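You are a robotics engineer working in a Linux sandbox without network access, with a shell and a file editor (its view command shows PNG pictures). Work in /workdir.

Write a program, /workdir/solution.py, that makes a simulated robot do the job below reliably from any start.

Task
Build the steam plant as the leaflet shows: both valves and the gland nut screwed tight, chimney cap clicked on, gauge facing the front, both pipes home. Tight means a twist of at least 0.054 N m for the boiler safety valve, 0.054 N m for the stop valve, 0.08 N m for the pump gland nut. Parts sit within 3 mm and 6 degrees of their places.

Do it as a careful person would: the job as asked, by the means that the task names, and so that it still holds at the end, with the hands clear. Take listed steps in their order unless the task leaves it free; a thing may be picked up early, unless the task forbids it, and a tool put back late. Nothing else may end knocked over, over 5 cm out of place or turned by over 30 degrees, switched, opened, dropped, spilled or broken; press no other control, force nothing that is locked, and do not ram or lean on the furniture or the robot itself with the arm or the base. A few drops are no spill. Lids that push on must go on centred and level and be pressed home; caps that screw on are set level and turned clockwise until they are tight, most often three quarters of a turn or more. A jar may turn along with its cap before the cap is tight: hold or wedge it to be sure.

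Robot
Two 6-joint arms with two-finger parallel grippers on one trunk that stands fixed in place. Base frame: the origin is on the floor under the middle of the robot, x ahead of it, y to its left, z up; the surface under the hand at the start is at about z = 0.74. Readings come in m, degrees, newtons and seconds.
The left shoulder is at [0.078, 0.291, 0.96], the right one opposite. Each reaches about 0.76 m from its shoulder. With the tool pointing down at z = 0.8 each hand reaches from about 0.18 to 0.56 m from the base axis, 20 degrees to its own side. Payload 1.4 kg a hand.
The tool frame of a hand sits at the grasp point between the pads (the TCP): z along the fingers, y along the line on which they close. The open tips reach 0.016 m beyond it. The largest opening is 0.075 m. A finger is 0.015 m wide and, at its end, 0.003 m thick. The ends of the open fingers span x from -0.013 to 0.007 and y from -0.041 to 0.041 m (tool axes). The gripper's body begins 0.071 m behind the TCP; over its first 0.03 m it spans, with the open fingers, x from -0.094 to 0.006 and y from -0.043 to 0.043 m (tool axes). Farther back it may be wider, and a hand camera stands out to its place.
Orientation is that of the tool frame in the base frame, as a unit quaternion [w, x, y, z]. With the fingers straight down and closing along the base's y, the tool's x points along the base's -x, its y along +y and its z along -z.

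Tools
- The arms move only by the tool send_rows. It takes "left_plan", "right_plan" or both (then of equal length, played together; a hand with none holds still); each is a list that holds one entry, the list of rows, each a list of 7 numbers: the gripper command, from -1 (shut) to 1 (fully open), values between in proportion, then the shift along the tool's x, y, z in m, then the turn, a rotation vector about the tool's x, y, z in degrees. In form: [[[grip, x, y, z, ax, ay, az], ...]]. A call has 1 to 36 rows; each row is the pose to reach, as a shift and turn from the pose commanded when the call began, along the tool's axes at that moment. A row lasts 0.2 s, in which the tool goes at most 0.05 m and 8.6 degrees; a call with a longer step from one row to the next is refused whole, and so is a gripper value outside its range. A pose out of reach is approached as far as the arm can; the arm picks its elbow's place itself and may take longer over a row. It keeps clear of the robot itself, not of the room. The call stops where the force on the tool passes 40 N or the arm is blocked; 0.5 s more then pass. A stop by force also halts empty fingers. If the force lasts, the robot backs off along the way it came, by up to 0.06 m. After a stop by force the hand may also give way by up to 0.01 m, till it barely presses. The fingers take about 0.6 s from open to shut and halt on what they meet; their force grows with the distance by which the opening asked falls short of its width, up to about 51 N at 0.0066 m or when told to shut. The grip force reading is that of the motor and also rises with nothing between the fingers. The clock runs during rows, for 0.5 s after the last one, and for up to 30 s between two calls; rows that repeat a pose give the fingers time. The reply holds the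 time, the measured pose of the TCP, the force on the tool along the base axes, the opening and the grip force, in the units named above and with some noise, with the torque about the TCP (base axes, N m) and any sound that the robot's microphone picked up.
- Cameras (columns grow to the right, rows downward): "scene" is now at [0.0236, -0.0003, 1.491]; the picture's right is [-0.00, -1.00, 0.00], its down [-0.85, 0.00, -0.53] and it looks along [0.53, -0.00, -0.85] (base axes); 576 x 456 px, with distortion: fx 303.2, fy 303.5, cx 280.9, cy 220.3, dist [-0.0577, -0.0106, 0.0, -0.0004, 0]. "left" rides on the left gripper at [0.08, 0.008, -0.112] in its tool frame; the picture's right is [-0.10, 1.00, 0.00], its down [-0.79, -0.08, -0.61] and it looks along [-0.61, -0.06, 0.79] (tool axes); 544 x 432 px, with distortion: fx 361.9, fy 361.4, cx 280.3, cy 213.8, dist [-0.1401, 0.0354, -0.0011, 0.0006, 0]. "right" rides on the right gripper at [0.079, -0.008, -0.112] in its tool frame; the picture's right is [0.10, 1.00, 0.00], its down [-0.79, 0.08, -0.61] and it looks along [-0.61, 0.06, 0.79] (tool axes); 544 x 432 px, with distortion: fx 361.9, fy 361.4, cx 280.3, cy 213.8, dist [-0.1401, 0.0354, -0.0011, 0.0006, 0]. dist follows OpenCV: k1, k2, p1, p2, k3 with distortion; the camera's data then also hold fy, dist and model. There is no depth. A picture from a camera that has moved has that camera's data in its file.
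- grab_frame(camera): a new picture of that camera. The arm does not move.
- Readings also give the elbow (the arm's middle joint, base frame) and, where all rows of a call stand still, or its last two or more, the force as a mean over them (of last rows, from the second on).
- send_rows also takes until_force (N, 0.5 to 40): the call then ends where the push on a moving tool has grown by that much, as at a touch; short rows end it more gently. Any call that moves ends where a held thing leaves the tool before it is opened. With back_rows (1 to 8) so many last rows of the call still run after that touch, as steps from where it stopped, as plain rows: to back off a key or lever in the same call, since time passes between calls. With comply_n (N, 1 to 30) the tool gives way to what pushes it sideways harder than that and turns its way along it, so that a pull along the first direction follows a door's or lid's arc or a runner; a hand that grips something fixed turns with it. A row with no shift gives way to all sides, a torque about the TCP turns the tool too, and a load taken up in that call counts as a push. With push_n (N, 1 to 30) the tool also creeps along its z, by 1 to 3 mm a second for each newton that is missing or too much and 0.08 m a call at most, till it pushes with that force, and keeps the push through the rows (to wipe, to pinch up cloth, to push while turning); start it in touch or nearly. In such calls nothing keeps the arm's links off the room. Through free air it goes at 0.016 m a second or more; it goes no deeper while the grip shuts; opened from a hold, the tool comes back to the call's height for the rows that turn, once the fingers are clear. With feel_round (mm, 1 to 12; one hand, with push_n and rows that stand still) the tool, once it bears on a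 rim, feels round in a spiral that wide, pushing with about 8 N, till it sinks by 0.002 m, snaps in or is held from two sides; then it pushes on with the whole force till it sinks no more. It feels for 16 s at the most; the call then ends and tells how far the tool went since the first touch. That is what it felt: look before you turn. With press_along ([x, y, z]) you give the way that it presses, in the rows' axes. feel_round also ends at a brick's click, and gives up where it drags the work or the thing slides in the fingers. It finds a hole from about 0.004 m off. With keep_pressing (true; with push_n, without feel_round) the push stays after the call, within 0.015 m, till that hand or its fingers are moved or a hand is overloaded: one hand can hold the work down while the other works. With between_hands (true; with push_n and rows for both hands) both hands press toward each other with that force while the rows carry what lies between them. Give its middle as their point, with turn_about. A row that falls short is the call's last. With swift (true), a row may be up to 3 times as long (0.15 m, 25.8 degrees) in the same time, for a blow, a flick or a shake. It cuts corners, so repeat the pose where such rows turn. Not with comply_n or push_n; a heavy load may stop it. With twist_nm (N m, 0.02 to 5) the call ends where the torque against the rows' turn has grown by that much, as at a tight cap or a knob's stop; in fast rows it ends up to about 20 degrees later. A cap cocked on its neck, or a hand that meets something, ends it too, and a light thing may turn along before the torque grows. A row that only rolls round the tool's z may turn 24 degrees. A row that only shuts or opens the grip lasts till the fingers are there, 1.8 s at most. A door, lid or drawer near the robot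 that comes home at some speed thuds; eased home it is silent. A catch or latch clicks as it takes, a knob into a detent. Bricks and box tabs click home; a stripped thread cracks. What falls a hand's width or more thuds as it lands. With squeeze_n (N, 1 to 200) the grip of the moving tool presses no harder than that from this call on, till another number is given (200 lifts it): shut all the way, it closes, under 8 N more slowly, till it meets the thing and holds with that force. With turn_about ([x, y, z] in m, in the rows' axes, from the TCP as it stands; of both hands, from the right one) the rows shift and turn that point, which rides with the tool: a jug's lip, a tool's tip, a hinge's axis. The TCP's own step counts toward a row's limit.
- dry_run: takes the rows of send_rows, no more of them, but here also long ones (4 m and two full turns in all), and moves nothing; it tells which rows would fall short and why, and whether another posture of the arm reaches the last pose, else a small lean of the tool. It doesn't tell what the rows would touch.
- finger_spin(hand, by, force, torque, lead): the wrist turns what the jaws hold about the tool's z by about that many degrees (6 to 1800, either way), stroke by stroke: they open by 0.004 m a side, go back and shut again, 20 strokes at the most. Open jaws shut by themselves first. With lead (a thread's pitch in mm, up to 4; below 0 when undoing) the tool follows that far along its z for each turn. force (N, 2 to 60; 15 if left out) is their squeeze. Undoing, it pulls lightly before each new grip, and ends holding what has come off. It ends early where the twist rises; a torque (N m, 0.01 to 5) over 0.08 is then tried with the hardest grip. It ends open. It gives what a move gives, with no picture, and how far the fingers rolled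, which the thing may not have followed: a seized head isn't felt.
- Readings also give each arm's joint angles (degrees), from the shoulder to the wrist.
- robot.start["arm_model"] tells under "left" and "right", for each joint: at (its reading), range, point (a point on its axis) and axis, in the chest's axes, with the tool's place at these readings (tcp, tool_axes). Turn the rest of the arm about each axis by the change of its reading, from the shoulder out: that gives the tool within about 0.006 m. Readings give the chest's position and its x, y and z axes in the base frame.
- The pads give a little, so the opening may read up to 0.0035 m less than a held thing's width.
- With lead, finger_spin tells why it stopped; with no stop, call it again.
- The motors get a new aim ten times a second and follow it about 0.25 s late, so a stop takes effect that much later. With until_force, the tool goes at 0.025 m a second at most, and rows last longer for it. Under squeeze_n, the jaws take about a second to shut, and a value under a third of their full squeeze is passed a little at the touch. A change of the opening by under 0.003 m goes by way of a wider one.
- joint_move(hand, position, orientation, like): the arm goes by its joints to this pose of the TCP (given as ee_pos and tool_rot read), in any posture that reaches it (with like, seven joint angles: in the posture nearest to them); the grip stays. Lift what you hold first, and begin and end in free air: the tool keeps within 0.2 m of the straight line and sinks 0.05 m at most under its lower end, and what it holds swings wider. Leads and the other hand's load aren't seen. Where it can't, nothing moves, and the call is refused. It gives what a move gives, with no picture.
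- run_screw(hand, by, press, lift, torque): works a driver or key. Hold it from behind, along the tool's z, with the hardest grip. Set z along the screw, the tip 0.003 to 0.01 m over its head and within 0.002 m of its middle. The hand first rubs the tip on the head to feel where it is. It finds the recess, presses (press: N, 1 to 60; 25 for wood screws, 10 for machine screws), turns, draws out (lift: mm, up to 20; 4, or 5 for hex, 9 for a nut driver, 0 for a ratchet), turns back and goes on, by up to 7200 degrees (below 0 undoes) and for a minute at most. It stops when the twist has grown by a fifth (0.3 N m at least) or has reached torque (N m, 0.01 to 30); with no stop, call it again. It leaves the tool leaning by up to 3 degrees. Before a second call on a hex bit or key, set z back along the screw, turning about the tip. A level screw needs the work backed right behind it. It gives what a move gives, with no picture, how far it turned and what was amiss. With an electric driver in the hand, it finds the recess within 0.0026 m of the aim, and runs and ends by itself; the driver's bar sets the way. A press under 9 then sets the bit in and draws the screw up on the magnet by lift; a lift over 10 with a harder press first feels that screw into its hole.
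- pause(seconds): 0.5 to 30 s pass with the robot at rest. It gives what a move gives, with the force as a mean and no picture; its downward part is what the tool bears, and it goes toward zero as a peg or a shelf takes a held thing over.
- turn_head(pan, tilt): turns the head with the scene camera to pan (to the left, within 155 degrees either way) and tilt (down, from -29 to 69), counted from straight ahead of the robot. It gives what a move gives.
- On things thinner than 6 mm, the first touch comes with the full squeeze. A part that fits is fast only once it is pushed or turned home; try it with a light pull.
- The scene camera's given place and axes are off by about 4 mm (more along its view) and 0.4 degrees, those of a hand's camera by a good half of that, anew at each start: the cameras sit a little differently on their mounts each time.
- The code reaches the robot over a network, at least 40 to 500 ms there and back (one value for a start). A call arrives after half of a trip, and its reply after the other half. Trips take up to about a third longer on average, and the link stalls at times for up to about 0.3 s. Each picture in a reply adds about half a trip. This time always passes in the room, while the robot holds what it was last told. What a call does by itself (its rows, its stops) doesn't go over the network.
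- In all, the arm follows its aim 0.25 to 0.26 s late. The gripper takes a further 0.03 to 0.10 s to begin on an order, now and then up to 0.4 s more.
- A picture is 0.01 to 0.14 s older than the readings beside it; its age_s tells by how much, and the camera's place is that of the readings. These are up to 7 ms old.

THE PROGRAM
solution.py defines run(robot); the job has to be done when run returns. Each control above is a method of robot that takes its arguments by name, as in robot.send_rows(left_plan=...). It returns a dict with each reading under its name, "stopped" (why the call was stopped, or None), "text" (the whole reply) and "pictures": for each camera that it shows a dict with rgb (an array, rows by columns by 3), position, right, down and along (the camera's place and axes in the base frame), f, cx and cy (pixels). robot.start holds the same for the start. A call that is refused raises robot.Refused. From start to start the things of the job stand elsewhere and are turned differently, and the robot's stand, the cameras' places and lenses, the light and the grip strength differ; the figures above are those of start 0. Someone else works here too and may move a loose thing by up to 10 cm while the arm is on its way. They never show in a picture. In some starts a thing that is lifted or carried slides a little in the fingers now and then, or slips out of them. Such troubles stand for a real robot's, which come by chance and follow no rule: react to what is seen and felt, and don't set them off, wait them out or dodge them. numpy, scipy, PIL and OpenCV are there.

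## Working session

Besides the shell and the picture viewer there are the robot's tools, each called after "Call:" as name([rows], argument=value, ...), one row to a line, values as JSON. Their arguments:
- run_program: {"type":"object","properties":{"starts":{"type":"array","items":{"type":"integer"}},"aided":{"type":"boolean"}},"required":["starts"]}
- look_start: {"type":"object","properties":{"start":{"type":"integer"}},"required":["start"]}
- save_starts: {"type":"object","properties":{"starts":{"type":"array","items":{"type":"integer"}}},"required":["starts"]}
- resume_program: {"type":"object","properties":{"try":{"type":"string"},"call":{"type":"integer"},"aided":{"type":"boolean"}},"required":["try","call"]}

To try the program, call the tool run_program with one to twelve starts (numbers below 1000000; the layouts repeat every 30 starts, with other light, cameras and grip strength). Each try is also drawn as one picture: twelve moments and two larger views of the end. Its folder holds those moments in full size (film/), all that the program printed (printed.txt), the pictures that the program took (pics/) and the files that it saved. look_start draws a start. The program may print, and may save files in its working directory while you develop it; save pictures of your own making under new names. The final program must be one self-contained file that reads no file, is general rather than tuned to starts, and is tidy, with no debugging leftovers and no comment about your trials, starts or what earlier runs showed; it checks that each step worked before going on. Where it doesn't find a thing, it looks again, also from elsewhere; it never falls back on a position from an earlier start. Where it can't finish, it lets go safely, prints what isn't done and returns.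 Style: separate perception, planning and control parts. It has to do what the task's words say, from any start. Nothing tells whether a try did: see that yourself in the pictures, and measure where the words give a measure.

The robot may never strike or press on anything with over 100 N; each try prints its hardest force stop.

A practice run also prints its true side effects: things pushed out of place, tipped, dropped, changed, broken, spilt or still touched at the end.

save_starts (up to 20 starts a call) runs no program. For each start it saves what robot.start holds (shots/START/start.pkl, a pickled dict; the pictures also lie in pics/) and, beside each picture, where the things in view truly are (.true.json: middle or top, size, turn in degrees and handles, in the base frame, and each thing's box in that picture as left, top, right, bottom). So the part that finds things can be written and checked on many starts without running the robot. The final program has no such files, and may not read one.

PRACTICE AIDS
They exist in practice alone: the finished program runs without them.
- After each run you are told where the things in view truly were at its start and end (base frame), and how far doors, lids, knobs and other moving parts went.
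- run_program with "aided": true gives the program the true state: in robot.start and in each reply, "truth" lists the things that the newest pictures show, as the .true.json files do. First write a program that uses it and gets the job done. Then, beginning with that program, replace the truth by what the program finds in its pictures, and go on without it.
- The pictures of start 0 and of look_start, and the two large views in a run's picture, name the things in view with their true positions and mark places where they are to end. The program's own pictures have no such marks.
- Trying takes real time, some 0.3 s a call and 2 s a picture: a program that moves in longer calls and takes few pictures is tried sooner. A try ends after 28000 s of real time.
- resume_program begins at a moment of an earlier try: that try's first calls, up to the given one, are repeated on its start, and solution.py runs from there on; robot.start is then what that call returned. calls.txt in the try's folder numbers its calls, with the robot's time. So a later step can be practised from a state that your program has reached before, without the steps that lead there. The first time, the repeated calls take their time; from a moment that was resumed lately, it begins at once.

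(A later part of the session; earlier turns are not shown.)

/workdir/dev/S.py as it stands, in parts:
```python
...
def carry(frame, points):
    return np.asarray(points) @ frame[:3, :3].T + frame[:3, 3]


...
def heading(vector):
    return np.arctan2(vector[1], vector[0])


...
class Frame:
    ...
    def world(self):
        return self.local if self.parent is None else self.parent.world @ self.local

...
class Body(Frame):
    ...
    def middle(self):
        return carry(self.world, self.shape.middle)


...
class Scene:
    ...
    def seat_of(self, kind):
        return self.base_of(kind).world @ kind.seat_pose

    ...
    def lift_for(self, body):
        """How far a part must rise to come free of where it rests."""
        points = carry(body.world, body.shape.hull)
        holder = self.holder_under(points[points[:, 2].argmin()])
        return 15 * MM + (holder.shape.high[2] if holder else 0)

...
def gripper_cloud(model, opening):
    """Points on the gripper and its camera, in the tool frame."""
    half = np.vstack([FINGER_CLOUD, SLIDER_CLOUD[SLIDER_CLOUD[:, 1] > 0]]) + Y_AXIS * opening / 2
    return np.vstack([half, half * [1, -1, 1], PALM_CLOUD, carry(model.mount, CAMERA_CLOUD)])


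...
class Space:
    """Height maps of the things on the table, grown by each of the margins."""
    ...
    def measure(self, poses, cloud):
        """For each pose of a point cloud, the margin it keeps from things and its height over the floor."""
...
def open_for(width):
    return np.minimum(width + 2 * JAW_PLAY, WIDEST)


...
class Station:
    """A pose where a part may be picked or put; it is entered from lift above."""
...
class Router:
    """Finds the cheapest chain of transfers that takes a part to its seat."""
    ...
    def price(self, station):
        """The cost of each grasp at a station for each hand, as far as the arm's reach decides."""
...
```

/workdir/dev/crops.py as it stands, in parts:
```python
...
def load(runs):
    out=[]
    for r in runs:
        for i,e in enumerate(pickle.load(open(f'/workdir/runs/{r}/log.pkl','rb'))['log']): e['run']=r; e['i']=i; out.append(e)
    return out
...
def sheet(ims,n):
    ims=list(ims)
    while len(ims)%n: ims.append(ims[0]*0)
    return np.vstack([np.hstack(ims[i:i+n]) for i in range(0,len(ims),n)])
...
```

```bash
cd /workdir; cat src/40_hand.py; for f in dev/build.py dev/rec.py dev/viz.py dev/replay.py dev/routes.py dev/mkscenes.py dev/det.py dev/crops.py; do echo "## $f"; cat $f; done; cat solution.py; ls /tmp/*.pkl
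```

```text
# =============================================================================
# Control: one arm
# =============================================================================

ROW_SHIFT, ROW_TURN, MOST_ROWS = 45 * MM, 8 * DEG, 36
STIFFNESS = np.array([80.0, 80, 80, 10, 10, 10])
POSE_SCATTER = np.diag(np.r_[np.full(3, 0.6 * MM), np.full(3, 0.15 * DEG)] ** 2)
LINK = Shape(20 * MM, 20 * MM).rod(WHITE, 42, -40, 300).done()


class Trouble(Exception):
    """A step did not go as planned."""


def gripper_bodies(tool, opening):
    bodies = [Body("palm", PALM, np.eye(4), tool)]
    for side in (1, -1):
        place = shift(y=side * opening / 2)
        bodies += [Body("finger", FINGERS[side], place, tool),
                   Body("slider", SLIDERS[side], place, tool)]
    return bodies


def straight(start, goal, step=5 * MM):
    """Poses along a straight line, without the first."""
    twist = twist_between(start, goal)
    count = int(max(np.linalg.norm(twist[:3]) / step, np.linalg.norm(twist[3:]) / (4 * DEG))) + 1
    return np.array([start @ twist_to_pose(twist * (i + 1) / count) for i in range(count)])


class Hand:
    """Moves one arm and keeps track of its aim, its true pose and its load."""

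    def __init__(self, rig, side):
        self.rig, self.side = rig, side
        self.model = ArmModel(side, rig.robot.start)
        self.frame = Frame(np.eye(4))
        self.correction = np.eye(4)
        self.load = None
        self.asked = WIDEST
        self.read(rig.robot.start)
        self.aim = self.angles

    def read(self, reply):
        self.angles = self.model.read_angles(reply)
        self.opening = reply[self.side + "_finger_gap"]
        self.force = np.array(reply.get(self.side + "_mean force",
                                        reply[self.side + "_contact_force"]))
        self.refresh()

    def refresh(self):
        self.frame.local = self.correction @ self.model.tool(self.angles)

    @property
    def pose(self):
        return self.frame.local

    def solve(self, poses):
        return self.model.solve(inverse(self.correction) @ poses)

    def bodies(self):
        """The gripper and the long links as they now stand."""
        places = self.model.chain(self.angles)[1]
        links = [Body("link", LINK, pose(basis(b - a), a)) for a, b in zip(places[1:3], places[2:4])]
        return gripper_bodies(Frame(self.pose), self.opening) + links

    def send(self, aims, opening=None, **options):
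        """Plays motor angles as rows, one a row."""
        self.asked = self.asked if opening is None else float(np.clip(opening, 0, WIDEST))
        for first in range(0, len(aims), MOST_ROWS):
            batch = np.asarray(aims[first:first + MOST_ROWS])
            origin = forward(self.model.base, self.aim)[0]
            rows = [[2 * self.asked / WIDEST - 1,
                     *(twist_between(origin, tool) / [1, 1, 1, DEG, DEG, DEG]).tolist()]
                    for tool in forward(self.model.base, batch)[0]]
            reply = self.rig.call("send_rows", **{self.side + "_plan": [rows]}, **options)
            self.aim = self.angles if reply["stopped"] else batch[-1]
            if reply["stopped"]:
                break
        return reply

    def paced(self, path, pace):
        """Rows along a path of motor angles, eased in and out, at a share of the top speed."""
        path = np.vstack([self.aim, path])
        fine = np.vstack([path[:1]] + [np.linspace(a, b, int(abs(b - a).max() / (2 * DEG)) + 2)[1:]
                                       for a, b in zip(path, path[1:])])
        tools = forward(self.model.base, fine)[0]
        shifts = np.linalg.norm(np.diff(tools[:, :3, 3], axis=0), axis=1)
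        turns = np.arccos(np.clip(((tools[1:, :3, :3] * tools[:-1, :3, :3]).sum((1, 2)) - 1) / 2, -1, 1))
        cost = np.r_[0, np.cumsum(np.maximum(shifts / ROW_SHIFT, turns / ROW_TURN) + 1e-9)] / pace
        speeds = np.ones(int(cost[-1] + 2))
        speeds[[0, -1]] = 0.5
        marks = np.cumsum(speeds) * cost[-1] / speeds.sum()
        return np.transpose([np.interp(marks, cost, joint) for joint in fine.T])

    def follow(self, path, pace=1.0, opening=None, **options):
        return self.send(self.paced(path, pace), opening, **options)

    def travel(self, path, pace=1.0, opening=None):
        """A move through free air, after which the aim is tied to the readings anew."""
        self.correction = np.eye(4)
        reply = self.follow(path, pace, opening)
        if reply["stopped"]:
            raise Trouble(f"the {self.side} arm was stopped: {reply['stopped']}")
        self.aim = self.aim + 0.3 * (self.angles - self.aim)

    def yielding(self, angles, force):
        """By how much the aims must lead the joints for the tool to exert a force."""
        _, places, axes = forward(self.model.base, angles)
        return cross(axes, places[-1] - places[:-1]) @ force / STIFFNESS

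    def look(self):
        """A picture from the hand's camera, placed by the readings."""
        picture = self.rig.call("grab_frame", camera=self.side)["pictures"][self.side]
        return self.view_of(picture)

    def view_of(self, picture):
        place, jacobian, spread = self.model.expect(lambda error: self.model.camera(self.angles, error))
        view = View(picture, place).loosen(np.linalg.inv(spread + POSE_SCATTER))
        view.learn = lambda *outcome: self.model.learn(jacobian, *outcome)
        view.tool = Frame(inverse(self.model.camera_mount()), view)
        view.screens = gripper_bodies(view.tool, self.opening) + self.rig.other(self).bodies()
        return view

    def find_mount(self, picture):
        """Measures how the camera sits on the gripper, from the outline of the open fingers."""
        tool = Frame(np.eye(4))
        mount, jacobian, before = self.model.expect(self.model.camera_mount)
        view = View(picture, mount, tool).loosen(np.linalg.inv(before))
        bodies = gripper_bodies(tool, self.opening)
        pairs = [(view, body) for body in bodies if body.name == "finger"]
        _, (after,) = fit(pairs, [view], bodies, (8, 5, 3, 2, 1, 0.7))
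        self.model.learn(jacobian, before, twist_between(mount, view.local), after)


class Rig:
    """The link to the robot."""

    def __init__(self, robot):
        self.robot = robot
        self.hands = [Hand(self, side) for side in ("left", "right")]
        self.text = ""

    def other(self, hand):
        return self.hands[hand is self.hands[0]]

    def call(self, name, **arguments):
        try:
            reply = getattr(self.robot, name)(**arguments)
        except self.robot.Refused as refusal:
            raise Trouble(f"{name} was refused: {refusal}") from refusal
        if "left_ee_pos" in reply:
            self.text = reply["text"]
            for hand in self.hands:
                hand.read(reply)
        return reply

    def overview(self, pan, tilt):
        """A picture from the head camera."""
        self.call("turn_head", pan=pan, tilt=tilt)
        picture = self.call("grab_frame", camera="scene")["pictures"]["scene"]
        view = View(picture, camera_pose(picture)).loosen(information(5 * MM, 0.5 * DEG))
        view.screens = [body for hand in self.hands for body in hand.bodies()]
        return view
## dev/build.py
import glob,sys
def source(skip=()):
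    return '\n'.join(open(f).read().rstrip('\n')+'\n' for f in sorted(glob.glob('/workdir/src/*.py')))
if __name__=='__main__':
    open('/workdir/dev/S.py','w').write(source())
    if len(sys.argv)>1: open('/workdir/solution.py','w').write(source())
## dev/rec.py
"""wraps the robot: logs calls, keeps truth and pictures"""
import pickle,time,numpy as np,cv2
class Rec:
    def __init__(s,robot,keep=True):
        s._r=robot; s.start=robot.start; s.Refused=robot.Refused; s.log=[]; s.truth={}; s.n=0; s.keep=keep; s._up(robot.start)
    def _up(s,r):
        for t in r.get('truth',[]): s.truth[t['name']]=t
    def __getattr__(s,name):
        def f(**k):
            r=getattr(s._r,name)(**k); s._up(r); s.n+=1
            if s.keep: s.log.append((name,k,r))
            return r
        return f
    def save(s,**extra): pickle.dump(dict(start=s.start,log=s.log,truth=s.truth,**extra),open('rec.pkl','wb'))
## dev/viz.py
import os; os.environ.setdefault('OPENBLAS_NUM_THREADS','1')
from S import *
import S
from crops import load,sheet
np.set_printoptions(precision=2,suppress=True,linewidth=200)
NAMES={'gas burner':'burner','firebox':'firebox','upright boiler':'boiler','tall chimney':'chimney','small boiler gauge':'gauge','feed pump':'pump','pump ram':'ram','copper feed tank':'tank','water strainer':'strainer','feed tank lid':'lid','wide copper pipe':'wide_pipe','narrow copper pipe':'narrow_pipe','boiler safety valve':'safety_valve','stop valve':'stop_valve','copper chimney cap':'cap','pump gland nut':'nut'}
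def cam_pose(p):
    u,_,vt=np.linalg.svd(np.array([p['right'],p['down'],p['along']]).T); return pose(u@vt,p['position'])
def draw(view,outlines,centre=None,half=None,size=400,color=(0,255,0),flip=True,rgb=None,label=''):
    if centre is None: uv=view.size/2; s=size/view.size[0]; shape=(size,int(size*view.size[1]/view.size[0]))
    else:
        uv=view.project(centre); z=carry(inverse(view.world),centre)[2]; s=size/2/(half*view.focal[0]/z); shape=(size,size)
    if flip: s=-s
    M=np.array([[s,0,shape[0]/2-s*uv[0]],[0,s,shape[1]/2-s*uv[1]]])
    src=np.uint8(view.image.clip(0,255)) if rgb is None else rgb
    im=cv2.warpAffine(np.ascontiguousarray(src[...,::-1]),M,shape,flags=cv2.INTER_CUBIC)
    for o in outlines:
        if not len(o): continue
        o.place()
        for p,r in zip(o.pixels@M[:,:2].T+M[:,2],o.rim):
            cv2.circle(im,(int(p[0]*16),int(p[1]*16)),8,color if r else (255,255,0),-1,cv2.LINE_AA,4)
    cv2.putText(im,label,(3,14),0,0.45,(255,0,0),1)
    return im
def truth_pose(t,shape):
    R=rotation(UP*t['yaw']*DEG); return pose(R,np.array(t['centre'])-R@shape.middle)
## dev/replay.py
"""offline replay of survey logs"""
import sys; sys.path.insert(0,'/workdir/dev')
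from viz import *
import pickle,glob,time
class Fake:
    Refused=KeyError
    def __init__(s,start): s.start=start
def survey(f,verbose=False):
    r=pickle.load(open(f,'rb')); rig=Rig(Fake(r['start'])); views=[]; scene=None
    for h in rig.hands: h.find_mount(r['start']['pictures'][h.side])
    for name,k,rep in r['log'][:r['n']]:
        if name!='grab_frame':
            for h in rig.hands: h.read(rep)
            continue
        pic=rep['pictures'][k['camera']]; t=time.time()
        if k['camera']=='scene':
            v=View(pic,camera_pose(pic)).loosen(information(5*MM,.5*DEG)); v.screens=[b for h in rig.hands for b in h.bodies()]
            if scene is None: scene=Scene.from_overview(v); v.local=v.prior.copy()
        else: v=rig.hands[k['camera']=='right'].view_of(pic)
        p=v.local.copy(); v.good=scene.register(v); v.name=k['camera']; c=twist_between(p,v.local); views.append(v)
        if verbose: print(k['camera'],v.good,c[:3]*1e3,c[3:]/DEG,round(time.time()-t,2))
    return r,rig,scene,views
if __name__=='__main__':
    for f in sorted(glob.glob('/workdir/runs/010_start*/rec.pkl')):
        r,rig,sc,vs=survey(f,f.endswith('start9/rec.pkl')); c=np.array(r['truth']['wide copper pipe']['centre'])+[.1,.015,0]
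        print(f.split('/')[-2],''.join('.x'[not v.good] for v in vs),(sc.board.world[:2,3]-c[:2])*1e3,round(heading(sc.board.world[:3,0])/DEG,2),[h.model.error[MOUNT][:3]*1e3 for h in rig.hands])
## dev/routes.py
from det import *
from types import SimpleNamespace as NS
def desc(T): z=T[:3,2]; return f"{np.arccos(-z[2])/DEG:.0f}@{heading(z)/DEG:.0f}"
for s in sys.argv[1:]:
    sc,ms=pickle.load(open(f'/tmp/scene{s}.pkl','rb')); hands=[NS(model=m) for m in ms]; t0=time.time(); out=f'{s} bed {sc.bedplate.world[:2,3]}:'
    for k in KINDS.values():
        b=sc.parts[k.name]; R=Router(sc,hands,k); out+=f' | {k.name}'
        for _ in range(5):
            leg=R.first_leg(b)
            if leg is None: out+=' NONE'+str([np.isfinite(x.prices).sum(1).tolist() for x in R.last[2][:2]]); break
            out+=f" {R.last[0]:.0f}{'LR'[leg.hand is hands[1]]}"+(f"{desc(leg.station.place@leg.put)}" if leg.station.final else 'h' if leg.station.entry else 's'); b.local=leg.station.place
            if leg.station.final: break
        b.local=sc.seat_of(k)
    print(out,f'{time.time()-t0:.0f}s',flush=True)
## dev/mkscenes.py
from det import *
for s in sys.argv[1:]:
    r,rig,sc,vs=survey(f'/workdir/runs/010_start{s}/rec.pkl'); F=Finder(sc,vs,(.2,-.56),(.86,.68))
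    for n in ORDER: b=F.find(KINDS[n]); sc.parts[n]=b; F.exclude(b)
    pickle.dump((sc,[h.model for h in rig.hands]),open(f'/tmp/scene{s}.pkl','wb'))
## dev/det.py
from replay import *
from label import to_world
ORDER='boiler,firebox,tank,pump,wide pipe,narrow pipe,lid,chimney,ram,gauge,burner,strainer,cap,gland nut,stop valve,safety valve'.split(',')
TN={v.replace('_',' ').replace('nut','gland nut'):k for k,v in NAMES.items()}
def bbox_c(b): p=carry(b.world,b.shape.hull); return (p.min(0)+p.max(0))/2
if __name__=='__main__':
  for s in sys.argv[1:]:
    r,rig,sc,vs=survey(f'/workdir/runs/010_start{s}/rec.pkl'); W=to_world(r,sc); t0=time.time()
    F=Finder(sc,vs,(.2,-.56),(.86,.68)); line=f'{s} vol {time.time()-t0:.1f}'; ims=[]
    for n in ORDER:
        t0=time.time(); b=F.find(KINDS[n]); q=b and b.quality; t=r['truth'].get(TN[n])
        if b is None: line+=f' | {n} NONE'; continue
        sc.parts[n]=b; F.exclude(b); e=np.linalg.norm(carry(W,t['centre'])-carry(b.world,b.shape.middle))*1e3 if t else -1; tilt=np.arccos(b.world[2,2])/DEG
        k=KINDS[n].symmetry; ye=wrap((heading(b.world[:3,0])-t['yaw']*DEG)*k)/k/DEG if t and k and tilt<45 else 0
        bad=e>2.5 or e<0 or abs(tilt-t['tilt'])>4 or abs(ye)>3 or q<.7
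        line+=f" | {n} {q:.2f} {time.time()-t0:.1f}s"+(f" !!e{e:.1f} t{tilt:.0f}/{t and t['tilt']} y{ye:.0f}" if bad else '')
        if bad:
            for v in best_views(vs,b,[],2): ims.append(draw(v,[Outline(v,b)],b.middle,b.shape.radius*1.5,200,label=f'{s} {n}'))
    print(line,flush=True)
    if ims: cv2.imwrite(f'/tmp/det{s}.png',sheet(ims,8))
## dev/crops.py
import cv2,numpy as np,pickle,sys
def load(runs):
    out=[]
    for r in runs:
        for i,e in enumerate(pickle.load(open(f'/workdir/runs/{r}/log.pkl','rb'))['log']): e['run']=r; e['i']=i; out.append(e)
    return out
def proj(p,X):
    R=np.array([p['right'],p['down'],p['along']]); c=(np.array(X)-p['position'])@R.T
    x=c[...,:2]/c[...,2:]; r2=(x**2).sum(-1,keepdims=True); x=x*(1+p['dist'][0]*r2+p['dist'][1]*r2**2)
    return x*[p['f'],p['fy']]+[p['cx'],p['cy']],c[...,2]
def sheet(ims,n):
    ims=list(ims)
    while len(ims)%n: ims.append(ims[0]*0)
    return np.vstack([np.hstack(ims[i:i+n]) for i in range(0,len(ims),n)])
def crop(e,name,half,size):
    uv,z=proj(e['pic'],e['truth'][name]['centre']); h=half*e['pic']['f']/z; s=size/2/h
    M=np.array([[-s,0,size/2+s*uv[0]],[0,-s,size/2+s*uv[1]]])
    im=cv2.warpAffine(e['pic']['rgb'][...,::-1],M,(size,size),flags=cv2.INTER_CUBIC)
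    cv2.putText(im,f"{e['run'][-2:]}:{e['i']}",(3,14),0,0.45,(255,0,0),1); return im
import os,sys; os.environ['OPENBLAS_NUM_THREADS']='1'; sys.path.insert(0,'/workdir/dev')
from S import *
import pickle
def run(robot):
    rig=Rig(robot); L,Rt=rig.hands; out=[]
    rng=np.random.default_rng(int(os.getcwd().split('start')[-1]))
    Rt.travel([Rt.solve(pose(tool_rotation(-50*DEG,10*DEG),(.22,-.5,1.02)))],opening=0)
    for trial in range(6):
        while 1:
            goal=pose(tool_rotation(rng.uniform(-40,10)*DEG,rng.uniform(20,55)*DEG),(rng.uniform(.42,.56),rng.uniform(0,.25),rng.uniform(.89,.93)))
            if L.model.leeway(L.solve(goal))>8*DEG: break
        mode=trial%3
        q=L.solve(goal); down=L.solve(shift(z=-.001)@goal)-q
        L.travel([L.solve(shift(z=.03)@goal)],opening=0); aim=q.copy()
        back=-np.where(down>=0,1,-1)*np.maximum(abs(down)*10,np.array([.8,1.3,1.5,1.2,.8,.8])*DEG)
        def note(tag,g): out.append((trial,mode,tag,(L.pose-g)[:3,3]*1e3,(L.aim-L.angles)/DEG,(L.angles-L.solve(g))/DEG))
        for it in range(5):
            if mode==0: L.send([aim+back,aim+back,aim+back*.3,aim])
            elif mode==1:
                w=np.array([.45,.8,.9,.7,.45,.45])*DEG; L.send([aim+w,aim+w,aim-w*.85,aim-w*.85,aim+w*.65,aim+w*.65,aim-w*.45,aim-w*.45,aim+w*.25,aim])
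            else: L.send([aim,aim])
            note(it,goal); last=aim.copy(); aim=aim+(q-L.angles)*(1 if it<2 or mode==2 else .7)
        for d in(3,6,10):
            L.send([last+down*d]*2); note(f'd{d}',shift(z=-d*MM)@goal)
    pickle.dump(out,open('out.pkl','wb'))
/tmp/cal.pkl
/tmp/colours.pkl
/tmp/ims.pkl
/tmp/scene1.pkl
/tmp/scene10.pkl
/tmp/scene12.pkl
/tmp/scene15.pkl
/tmp/scene2.pkl
/tmp/scene20.pkl
/tmp/scene21.pkl
/tmp/scene24.pkl
/tmp/scene29.pkl
/tmp/scene3.pkl
/tmp/scene8.pkl
/tmp/scene9.pkl
```

View /workdir/start0/pics/000_scene.png

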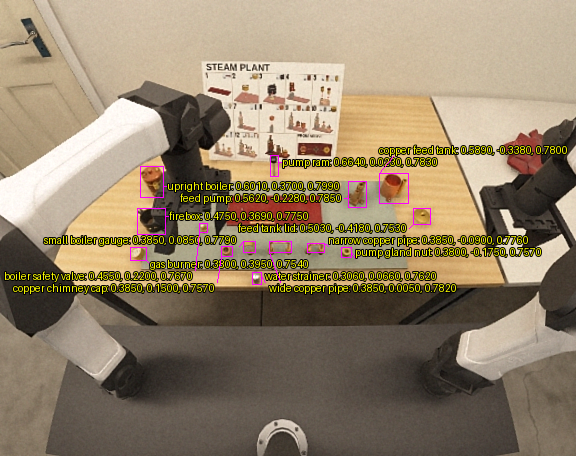

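```bash
cd /workdir; ls pics | head; ls /tmp/*.png | head -40; python3 dev/build.py; cd dev; (python3 routes.py 1 2 3 8 10 12 > /tmp/r1.txt &) ; python3 routes.py 15 21 24 29 9 20 > /tmp/r2.txt; sleep 5; cat /tmp/r1.txt /tmp/r2.txt
```

```text
/tmp/a.png
/tmp/b.png
/tmp/det21.png
/tmp/det24.png
/tmp/det8.png
/tmp/m0.png
/tmp/m1.png
/tmp/m2.png
1 bed [ 0.58 -0.02]: | burner 3L20@-30 | firebox 3L20@-15 | boiler 4L30@-45 | safety valve NONE[[0, 0], [41, 16]] | stop valve 4L30@-15 | gauge 4L20@0 | chimney 4L30@-30 | cap 4L40@-30 | tank 5R20@0 | pump NONE[[0, 0], [1, 6]] | strainer NONE[[0, 0], [0, 0]] | gland nut 4R30@45 | lid 4R20@15 | ram 10Rs 6R40@30 | wide pipe 4L31@-19 | narrow pipe 4R18@34 3s
2 bed [0.52 0.07]: | burner 3L10@-15 | firebox 3L0@-36 | boiler 12Ls 7Ls 4L10@45 | safety valve NONE[[0, 0], [58, 15]] | stop valve 4L20@-15 | gauge 4L10@0 | chimney 4L20@-15 | cap 4L20@-15 | tank 4R20@0 | pump 5R30@0 | strainer NONE[[185, 311], [0, 0]] | gland nut 4L20@0 | lid 4R20@30 | ram 5R40@45 | wide pipe 4L18@-34 | narrow pipe 4R25@55 3s
3 bed [ 0.51 -0.03]: | burner 3L20@-30 | firebox 3L20@-0 | boiler 6L40@45 | safety valve 5L20@-30 | stop valve 4L30@-15 | gauge NONE[[0, 0], [22, 12]] | chimney 4L30@-30 | cap 4L30@-30 | tank 4R50@45 | pump 4R20@90 | strainer NONE[[0, 276], [0, 0]] | gland nut 4R20@45 | lid 3R10@15 | ram 7R70@60 | wide pipe 4L31@-20 | narrow pipe 4R18@34 2s
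8 bed [0.52 0.17]: | burner 3L0@-84 | firebox 4L30@-0 | boiler 4L40@-30 | safety valve 4L10@-15 | stop valve 3L10@15 | gauge 6L50@-90 | chimney 4L20@-0 | cap 4L20@-0 | tank 4R30@45 | pump 7Rs 4L0@-84 | strainer NONE[[69, 274], [0, 0]] | gland nut 3L10@-0 | lid 4R30@60 | ram NONE[[0, 0], [66, 15]] | wide pipe 4L18@34 | narrow pipe 4L15@-0 2s
10 bed [0.57 0.17]: | burner 3L10@-0 | firebox 5L50@-30 | boiler 8Ls 4L20@45 | safety valve 5L20@15 | stop valve 4L20@-0 | gauge 4L20@-0 | chimney 4L30@-0 | cap 4L30@-0 | tank NONE[[0, 0], [12, 7]] | pump 4L40@-0 | strainer NONE[[0, 92], [0, 0]] | gland nut 4L20@-0 | lid 4L30@-60 | ram 5L30@-15 | wide pipe 4L18@34 | narrow pipe 4L15@-0 2s
12 bed [0.47 0.06]: | burner 3L20@-16 | firebox 3L0@-5 | boiler 4L0@-5 | safety valve 4L10@-31 | stop valve 3L10@-16 | gauge 4L10@-1 | chimney 3L10@-16 | cap 4L20@-16 | tank 6R40@-61 | pump 4R20@89 | strainer NONE[[0, 277], [0, 0]] | gland nut 4L10@-1 | lid 4R10@29 | ram 6L40@-31 | wide pipe 3L10@-91 | narrow pipe 3L15@-1 2s
15 bed [0.48 0.02]: | burner 3L20@-30 | firebox 3L0@-26 | boiler 3L0@-26 | safety valve 4L10@-15 | stop valve 4L10@-15 | gauge NONE[[0, 0], [26, 12]] | chimney 4L20@-75 | cap 4L20@-30 | tank 3R20@60 | pump 4R20@-0 | strainer NONE[[1, 292], [0, 0]] | gland nut 4R20@45 | lid 3R0@-26 | ram 5R30@30 | wide pipe 3L10@-90 | narrow pipe 4R18@34 2s
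21 bed [0.51 0.12]: | burner 3L10@-15 | firebox 3L10@-30 | boiler NONE[[0, 0], [95, 4]] | safety valve 4L10@-30 | stop valve 4L20@0 | gauge 4L10@0 | chimney 4L20@-15 | cap 4L20@-15 | tank 8Rs 4L20@-75 | pump 4L20@0 | strainer NONE[[0, 0], [0, 0]] | gland nut 3L10@0 | lid 4L20@-30 | ram 10Rs 6R50@45 | wide pipe 4L10@-90 | narrow pipe 4L15@0 3s
24 bed [0.47 0.07]: | burner 3L0@1 | firebox 3L0@1 | boiler 3L0@1 | safety valve NONE[[2, 0], [75, 21]] | stop valve 3L10@-15 | gauge 4L20@-0 | chimney 4L20@-15 | cap 4L20@-15 | tank 3R10@-45 | pump 4R20@-0 | strainer NONE[[36, 50], [0, 0]] | gland nut 4L10@-0 | lid 3R10@30 | ram NONE[[0, 0], [57, 48]] | wide pipe 4L10@-90 | narrow pipe 3L15@-0 3s
29 bed [0.52 0.12]: | burner 3L10@-14 | firebox 3L0@3 | boiler 8Ls 3L0@3 | safety valve 4L10@-14 | stop valve 4L20@1 | gauge NONE[[0, 0], [24, 5]] | chimney 4L20@-14 | cap 4L20@-14 | tank 4R30@76 | pump NONE[[0, 0], [4, 3]] | strainer NONE[[241, 297], [0, 0]] | gland nut 3L10@1 | lid 4L20@-29 | ram NONE[[0, 0], [41, 23]] | wide pipe 4L10@-89 | narrow pipe 4L15@1 3s
9 bed [0.46 0.07]: | burner 3L0@-4 | firebox 3L0@-4 | boiler 4L0@-4 | safety valve 4L10@-15 | stop valve 4L10@-15 | gauge 4L10@-0 | chimney 4L20@-15 | cap 4L20@-15 | tank 3R0@-4 | pump 4R20@-0 | strainer NONE[[0, 293], [0, 0]] | gland nut 4L10@-0 | lid 4R10@30 | ram 10Rs 5R60@45 | wide pipe 4L10@-90 | narrow pipe 3L15@-0 2s
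20 bed [ 0.62 -0.03]: | burner 4L30@-30 | firebox 4L40@-30 | boiler 9Ls 5L40@-0 | safety valve 6L40@-0 | stop valve 6L50@-15 | gauge 10Lh 5L40@-0 | chimney 5L50@-30 | cap 5L50@-30 | tank 9Rs 4R30@45 | pump 5R40@-0 | strainer NONE[[213, 200], [0, 0]] | gland nut 4R40@45 | lid 4R40@-0 | ram 10Rs 6R40@30 | wide pipe 5R41@49 | narrow pipe 4R36@36 3s
```

```bash
cd /workdir/dev; cat > why.py <<'E'
from det import *
from types import SimpleNamespace as NS
cases=[(1,'safety valve'),(1,'pump'),(1,'strainer'),(2,'safety valve'),(3,'gauge'),(8,'ram'),(10,'tank'),(15,'gauge'),(21,'boiler'),(21,'strainer'),(24,'safety valve'),(24,'ram'),(29,'gauge'),(29,'pump'),(29,'ram')]
ims=[]
for s,n in cases:
    sc,ms=pickle.load(open(f'/tmp/scene{s}.pkl','rb')); hands=[NS(model=m) for m in ms]
    for k in KINDS.values():
        if k.name==n: break
        sc.parts[k.name].local=sc.seat_of(k)
    b=sc.parts[n]; R=Router(sc,hands,k); st=Station(b.world,sc.lift_for(b)); R.price(st); sp=Space(sc,[b])
    o=f'{s} {n} at {b.middle} tilt {np.arccos(b.world[2,2])/DEG:.0f} head {heading(b.world[:3,2])/DEG:.0f} yaw {heading(b.world[:3,0])/DEG:.0f}'
    for h,p in zip(hands,st.prices):
        i=np.flatnonzero(np.isfinite(p)); T=b.world@R.grasps.poses[i]
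        if len(i):
            m,hh=sp.measure(T,gripper_cloud(h.model,open_for(R.grasps.width[i[0]])))
            o+=f' | reach {len(i)} floorok {(hh>.0008).sum()} max h {hh.max()*1e3:.1f} roomok {(m>0).sum()}'
        else: o+=' | no reach'
    print(o)
    im=np.full((300,300,3),255,np.uint8)
    for x in [sc.bedplate]+sp.things+[b]:
        P=carry(x.world,x.shape.skin); uv=(150-(P[:,[1,0]]-b.middle[[1,0]])*1000).astype(int)
        for (u,v),z in zip(uv,P[:,2]):
            if 0<=u<300 and 0<=v<300: im[v,u]=(0,0,255) if x is b else (int(min(255,(z-.74)*2500)),0,0)
    cv2.putText(im,f'{s} {n}',(3,14),0,.45,(0,120,0),1); ims.append(im)
cv2.imwrite('/tmp/a.png',sheet(ims,5))
E
python3 why.py
```

```text
1 safety valve at [0.53 0.15 0.76] tilt 90 head -46 yaw -135 | reach 60 floorok 0 max h -1.1 roomok 29 | reach 75 floorok 0 max h -7.9 roomok 14
1 pump at [ 0.79 -0.25  0.78] tilt 0 head -125 yaw -34 | no reach | no reach
1 strainer at [ 0.37 -0.29  0.75] tilt 92 head 0 yaw 135 | reach 154 floorok 0 max h -9.1 roomok 128 | reach 162 floorok 0 max h 0.1 roomok 146
2 safety valve at [0.47 0.31 0.76] tilt 88 head 78 yaw 47 | reach 128 floorok 0 max h 0.6 roomok 89 | reach 23 floorok 0 max h -16.8 roomok 3
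3 gauge at [0.4  0.07 0.76] tilt 90 head 19 yaw -71 | reach 8 floorok 0 max h -4.2 roomok 0 | reach 9 floorok 0 max h -6.2 roomok 0
8 ram at [0.6  0.11 0.76] tilt 82 head -68 yaw -127 | reach 71 floorok 0 max h 0.0 roomok 4 | reach 80 floorok 0 max h -9.3 roomok 0
10 tank at [ 0.66 -0.07  0.78] tilt 1 head 61 yaw -65 | reach 3 floorok 0 max h -0.3 roomok 3 | reach 7 floorok 4 max h 27.3 roomok 1
15 gauge at [0.36 0.04 0.76] tilt 91 head -77 yaw 13 | reach 7 floorok 0 max h -3.8 roomok 0 | reach 14 floorok 0 max h -3.8 roomok 0
21 boiler at [0.65 0.55 0.77] tilt 91 head 78 yaw -12 | reach 64 floorok 0 max h -5.6 roomok 64 | no reach
21 strainer at [0.31 0.   0.75] tilt 90 head -2 yaw -90 | reach 151 floorok 0 max h -2.0 roomok 94 | reach 145 floorok 0 max h -2.0 roomok 110
24 safety valve at [0.41 0.31 0.76] tilt 89 head 89 yaw -0 | reach 132 floorok 2 max h 1.2 roomok 90 | reach 45 floorok 0 max h -9.1 roomok 5
24 ram at [0.6  0.03 0.75] tilt 89 head 70 yaw -21 | reach 116 floorok 0 max h -3.0 roomok 28 | reach 87 floorok 0 max h -4.5 roomok 10
29 gauge at [0.34 0.18 0.76] tilt 110 head -165 yaw -77 | reach 14 floorok 0 max h -2.4 roomok 11 | reach 7 floorok 0 max h -2.4 roomok 4
29 pump at [0.65 0.03 0.78] tilt 17 head 2 yaw -87 | reach 3 floorok 1 max h 22.1 roomok 0 | reach 3 floorok 1 max h 24.1 roomok 0
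29 ram at [ 0.6  -0.15  0.76] tilt 85 head 60 yaw 147 | reach 58 floorok 0 max h -9.7 roomok 25 | reach 83 floorok 0 max h -1.1 roomok 68
```

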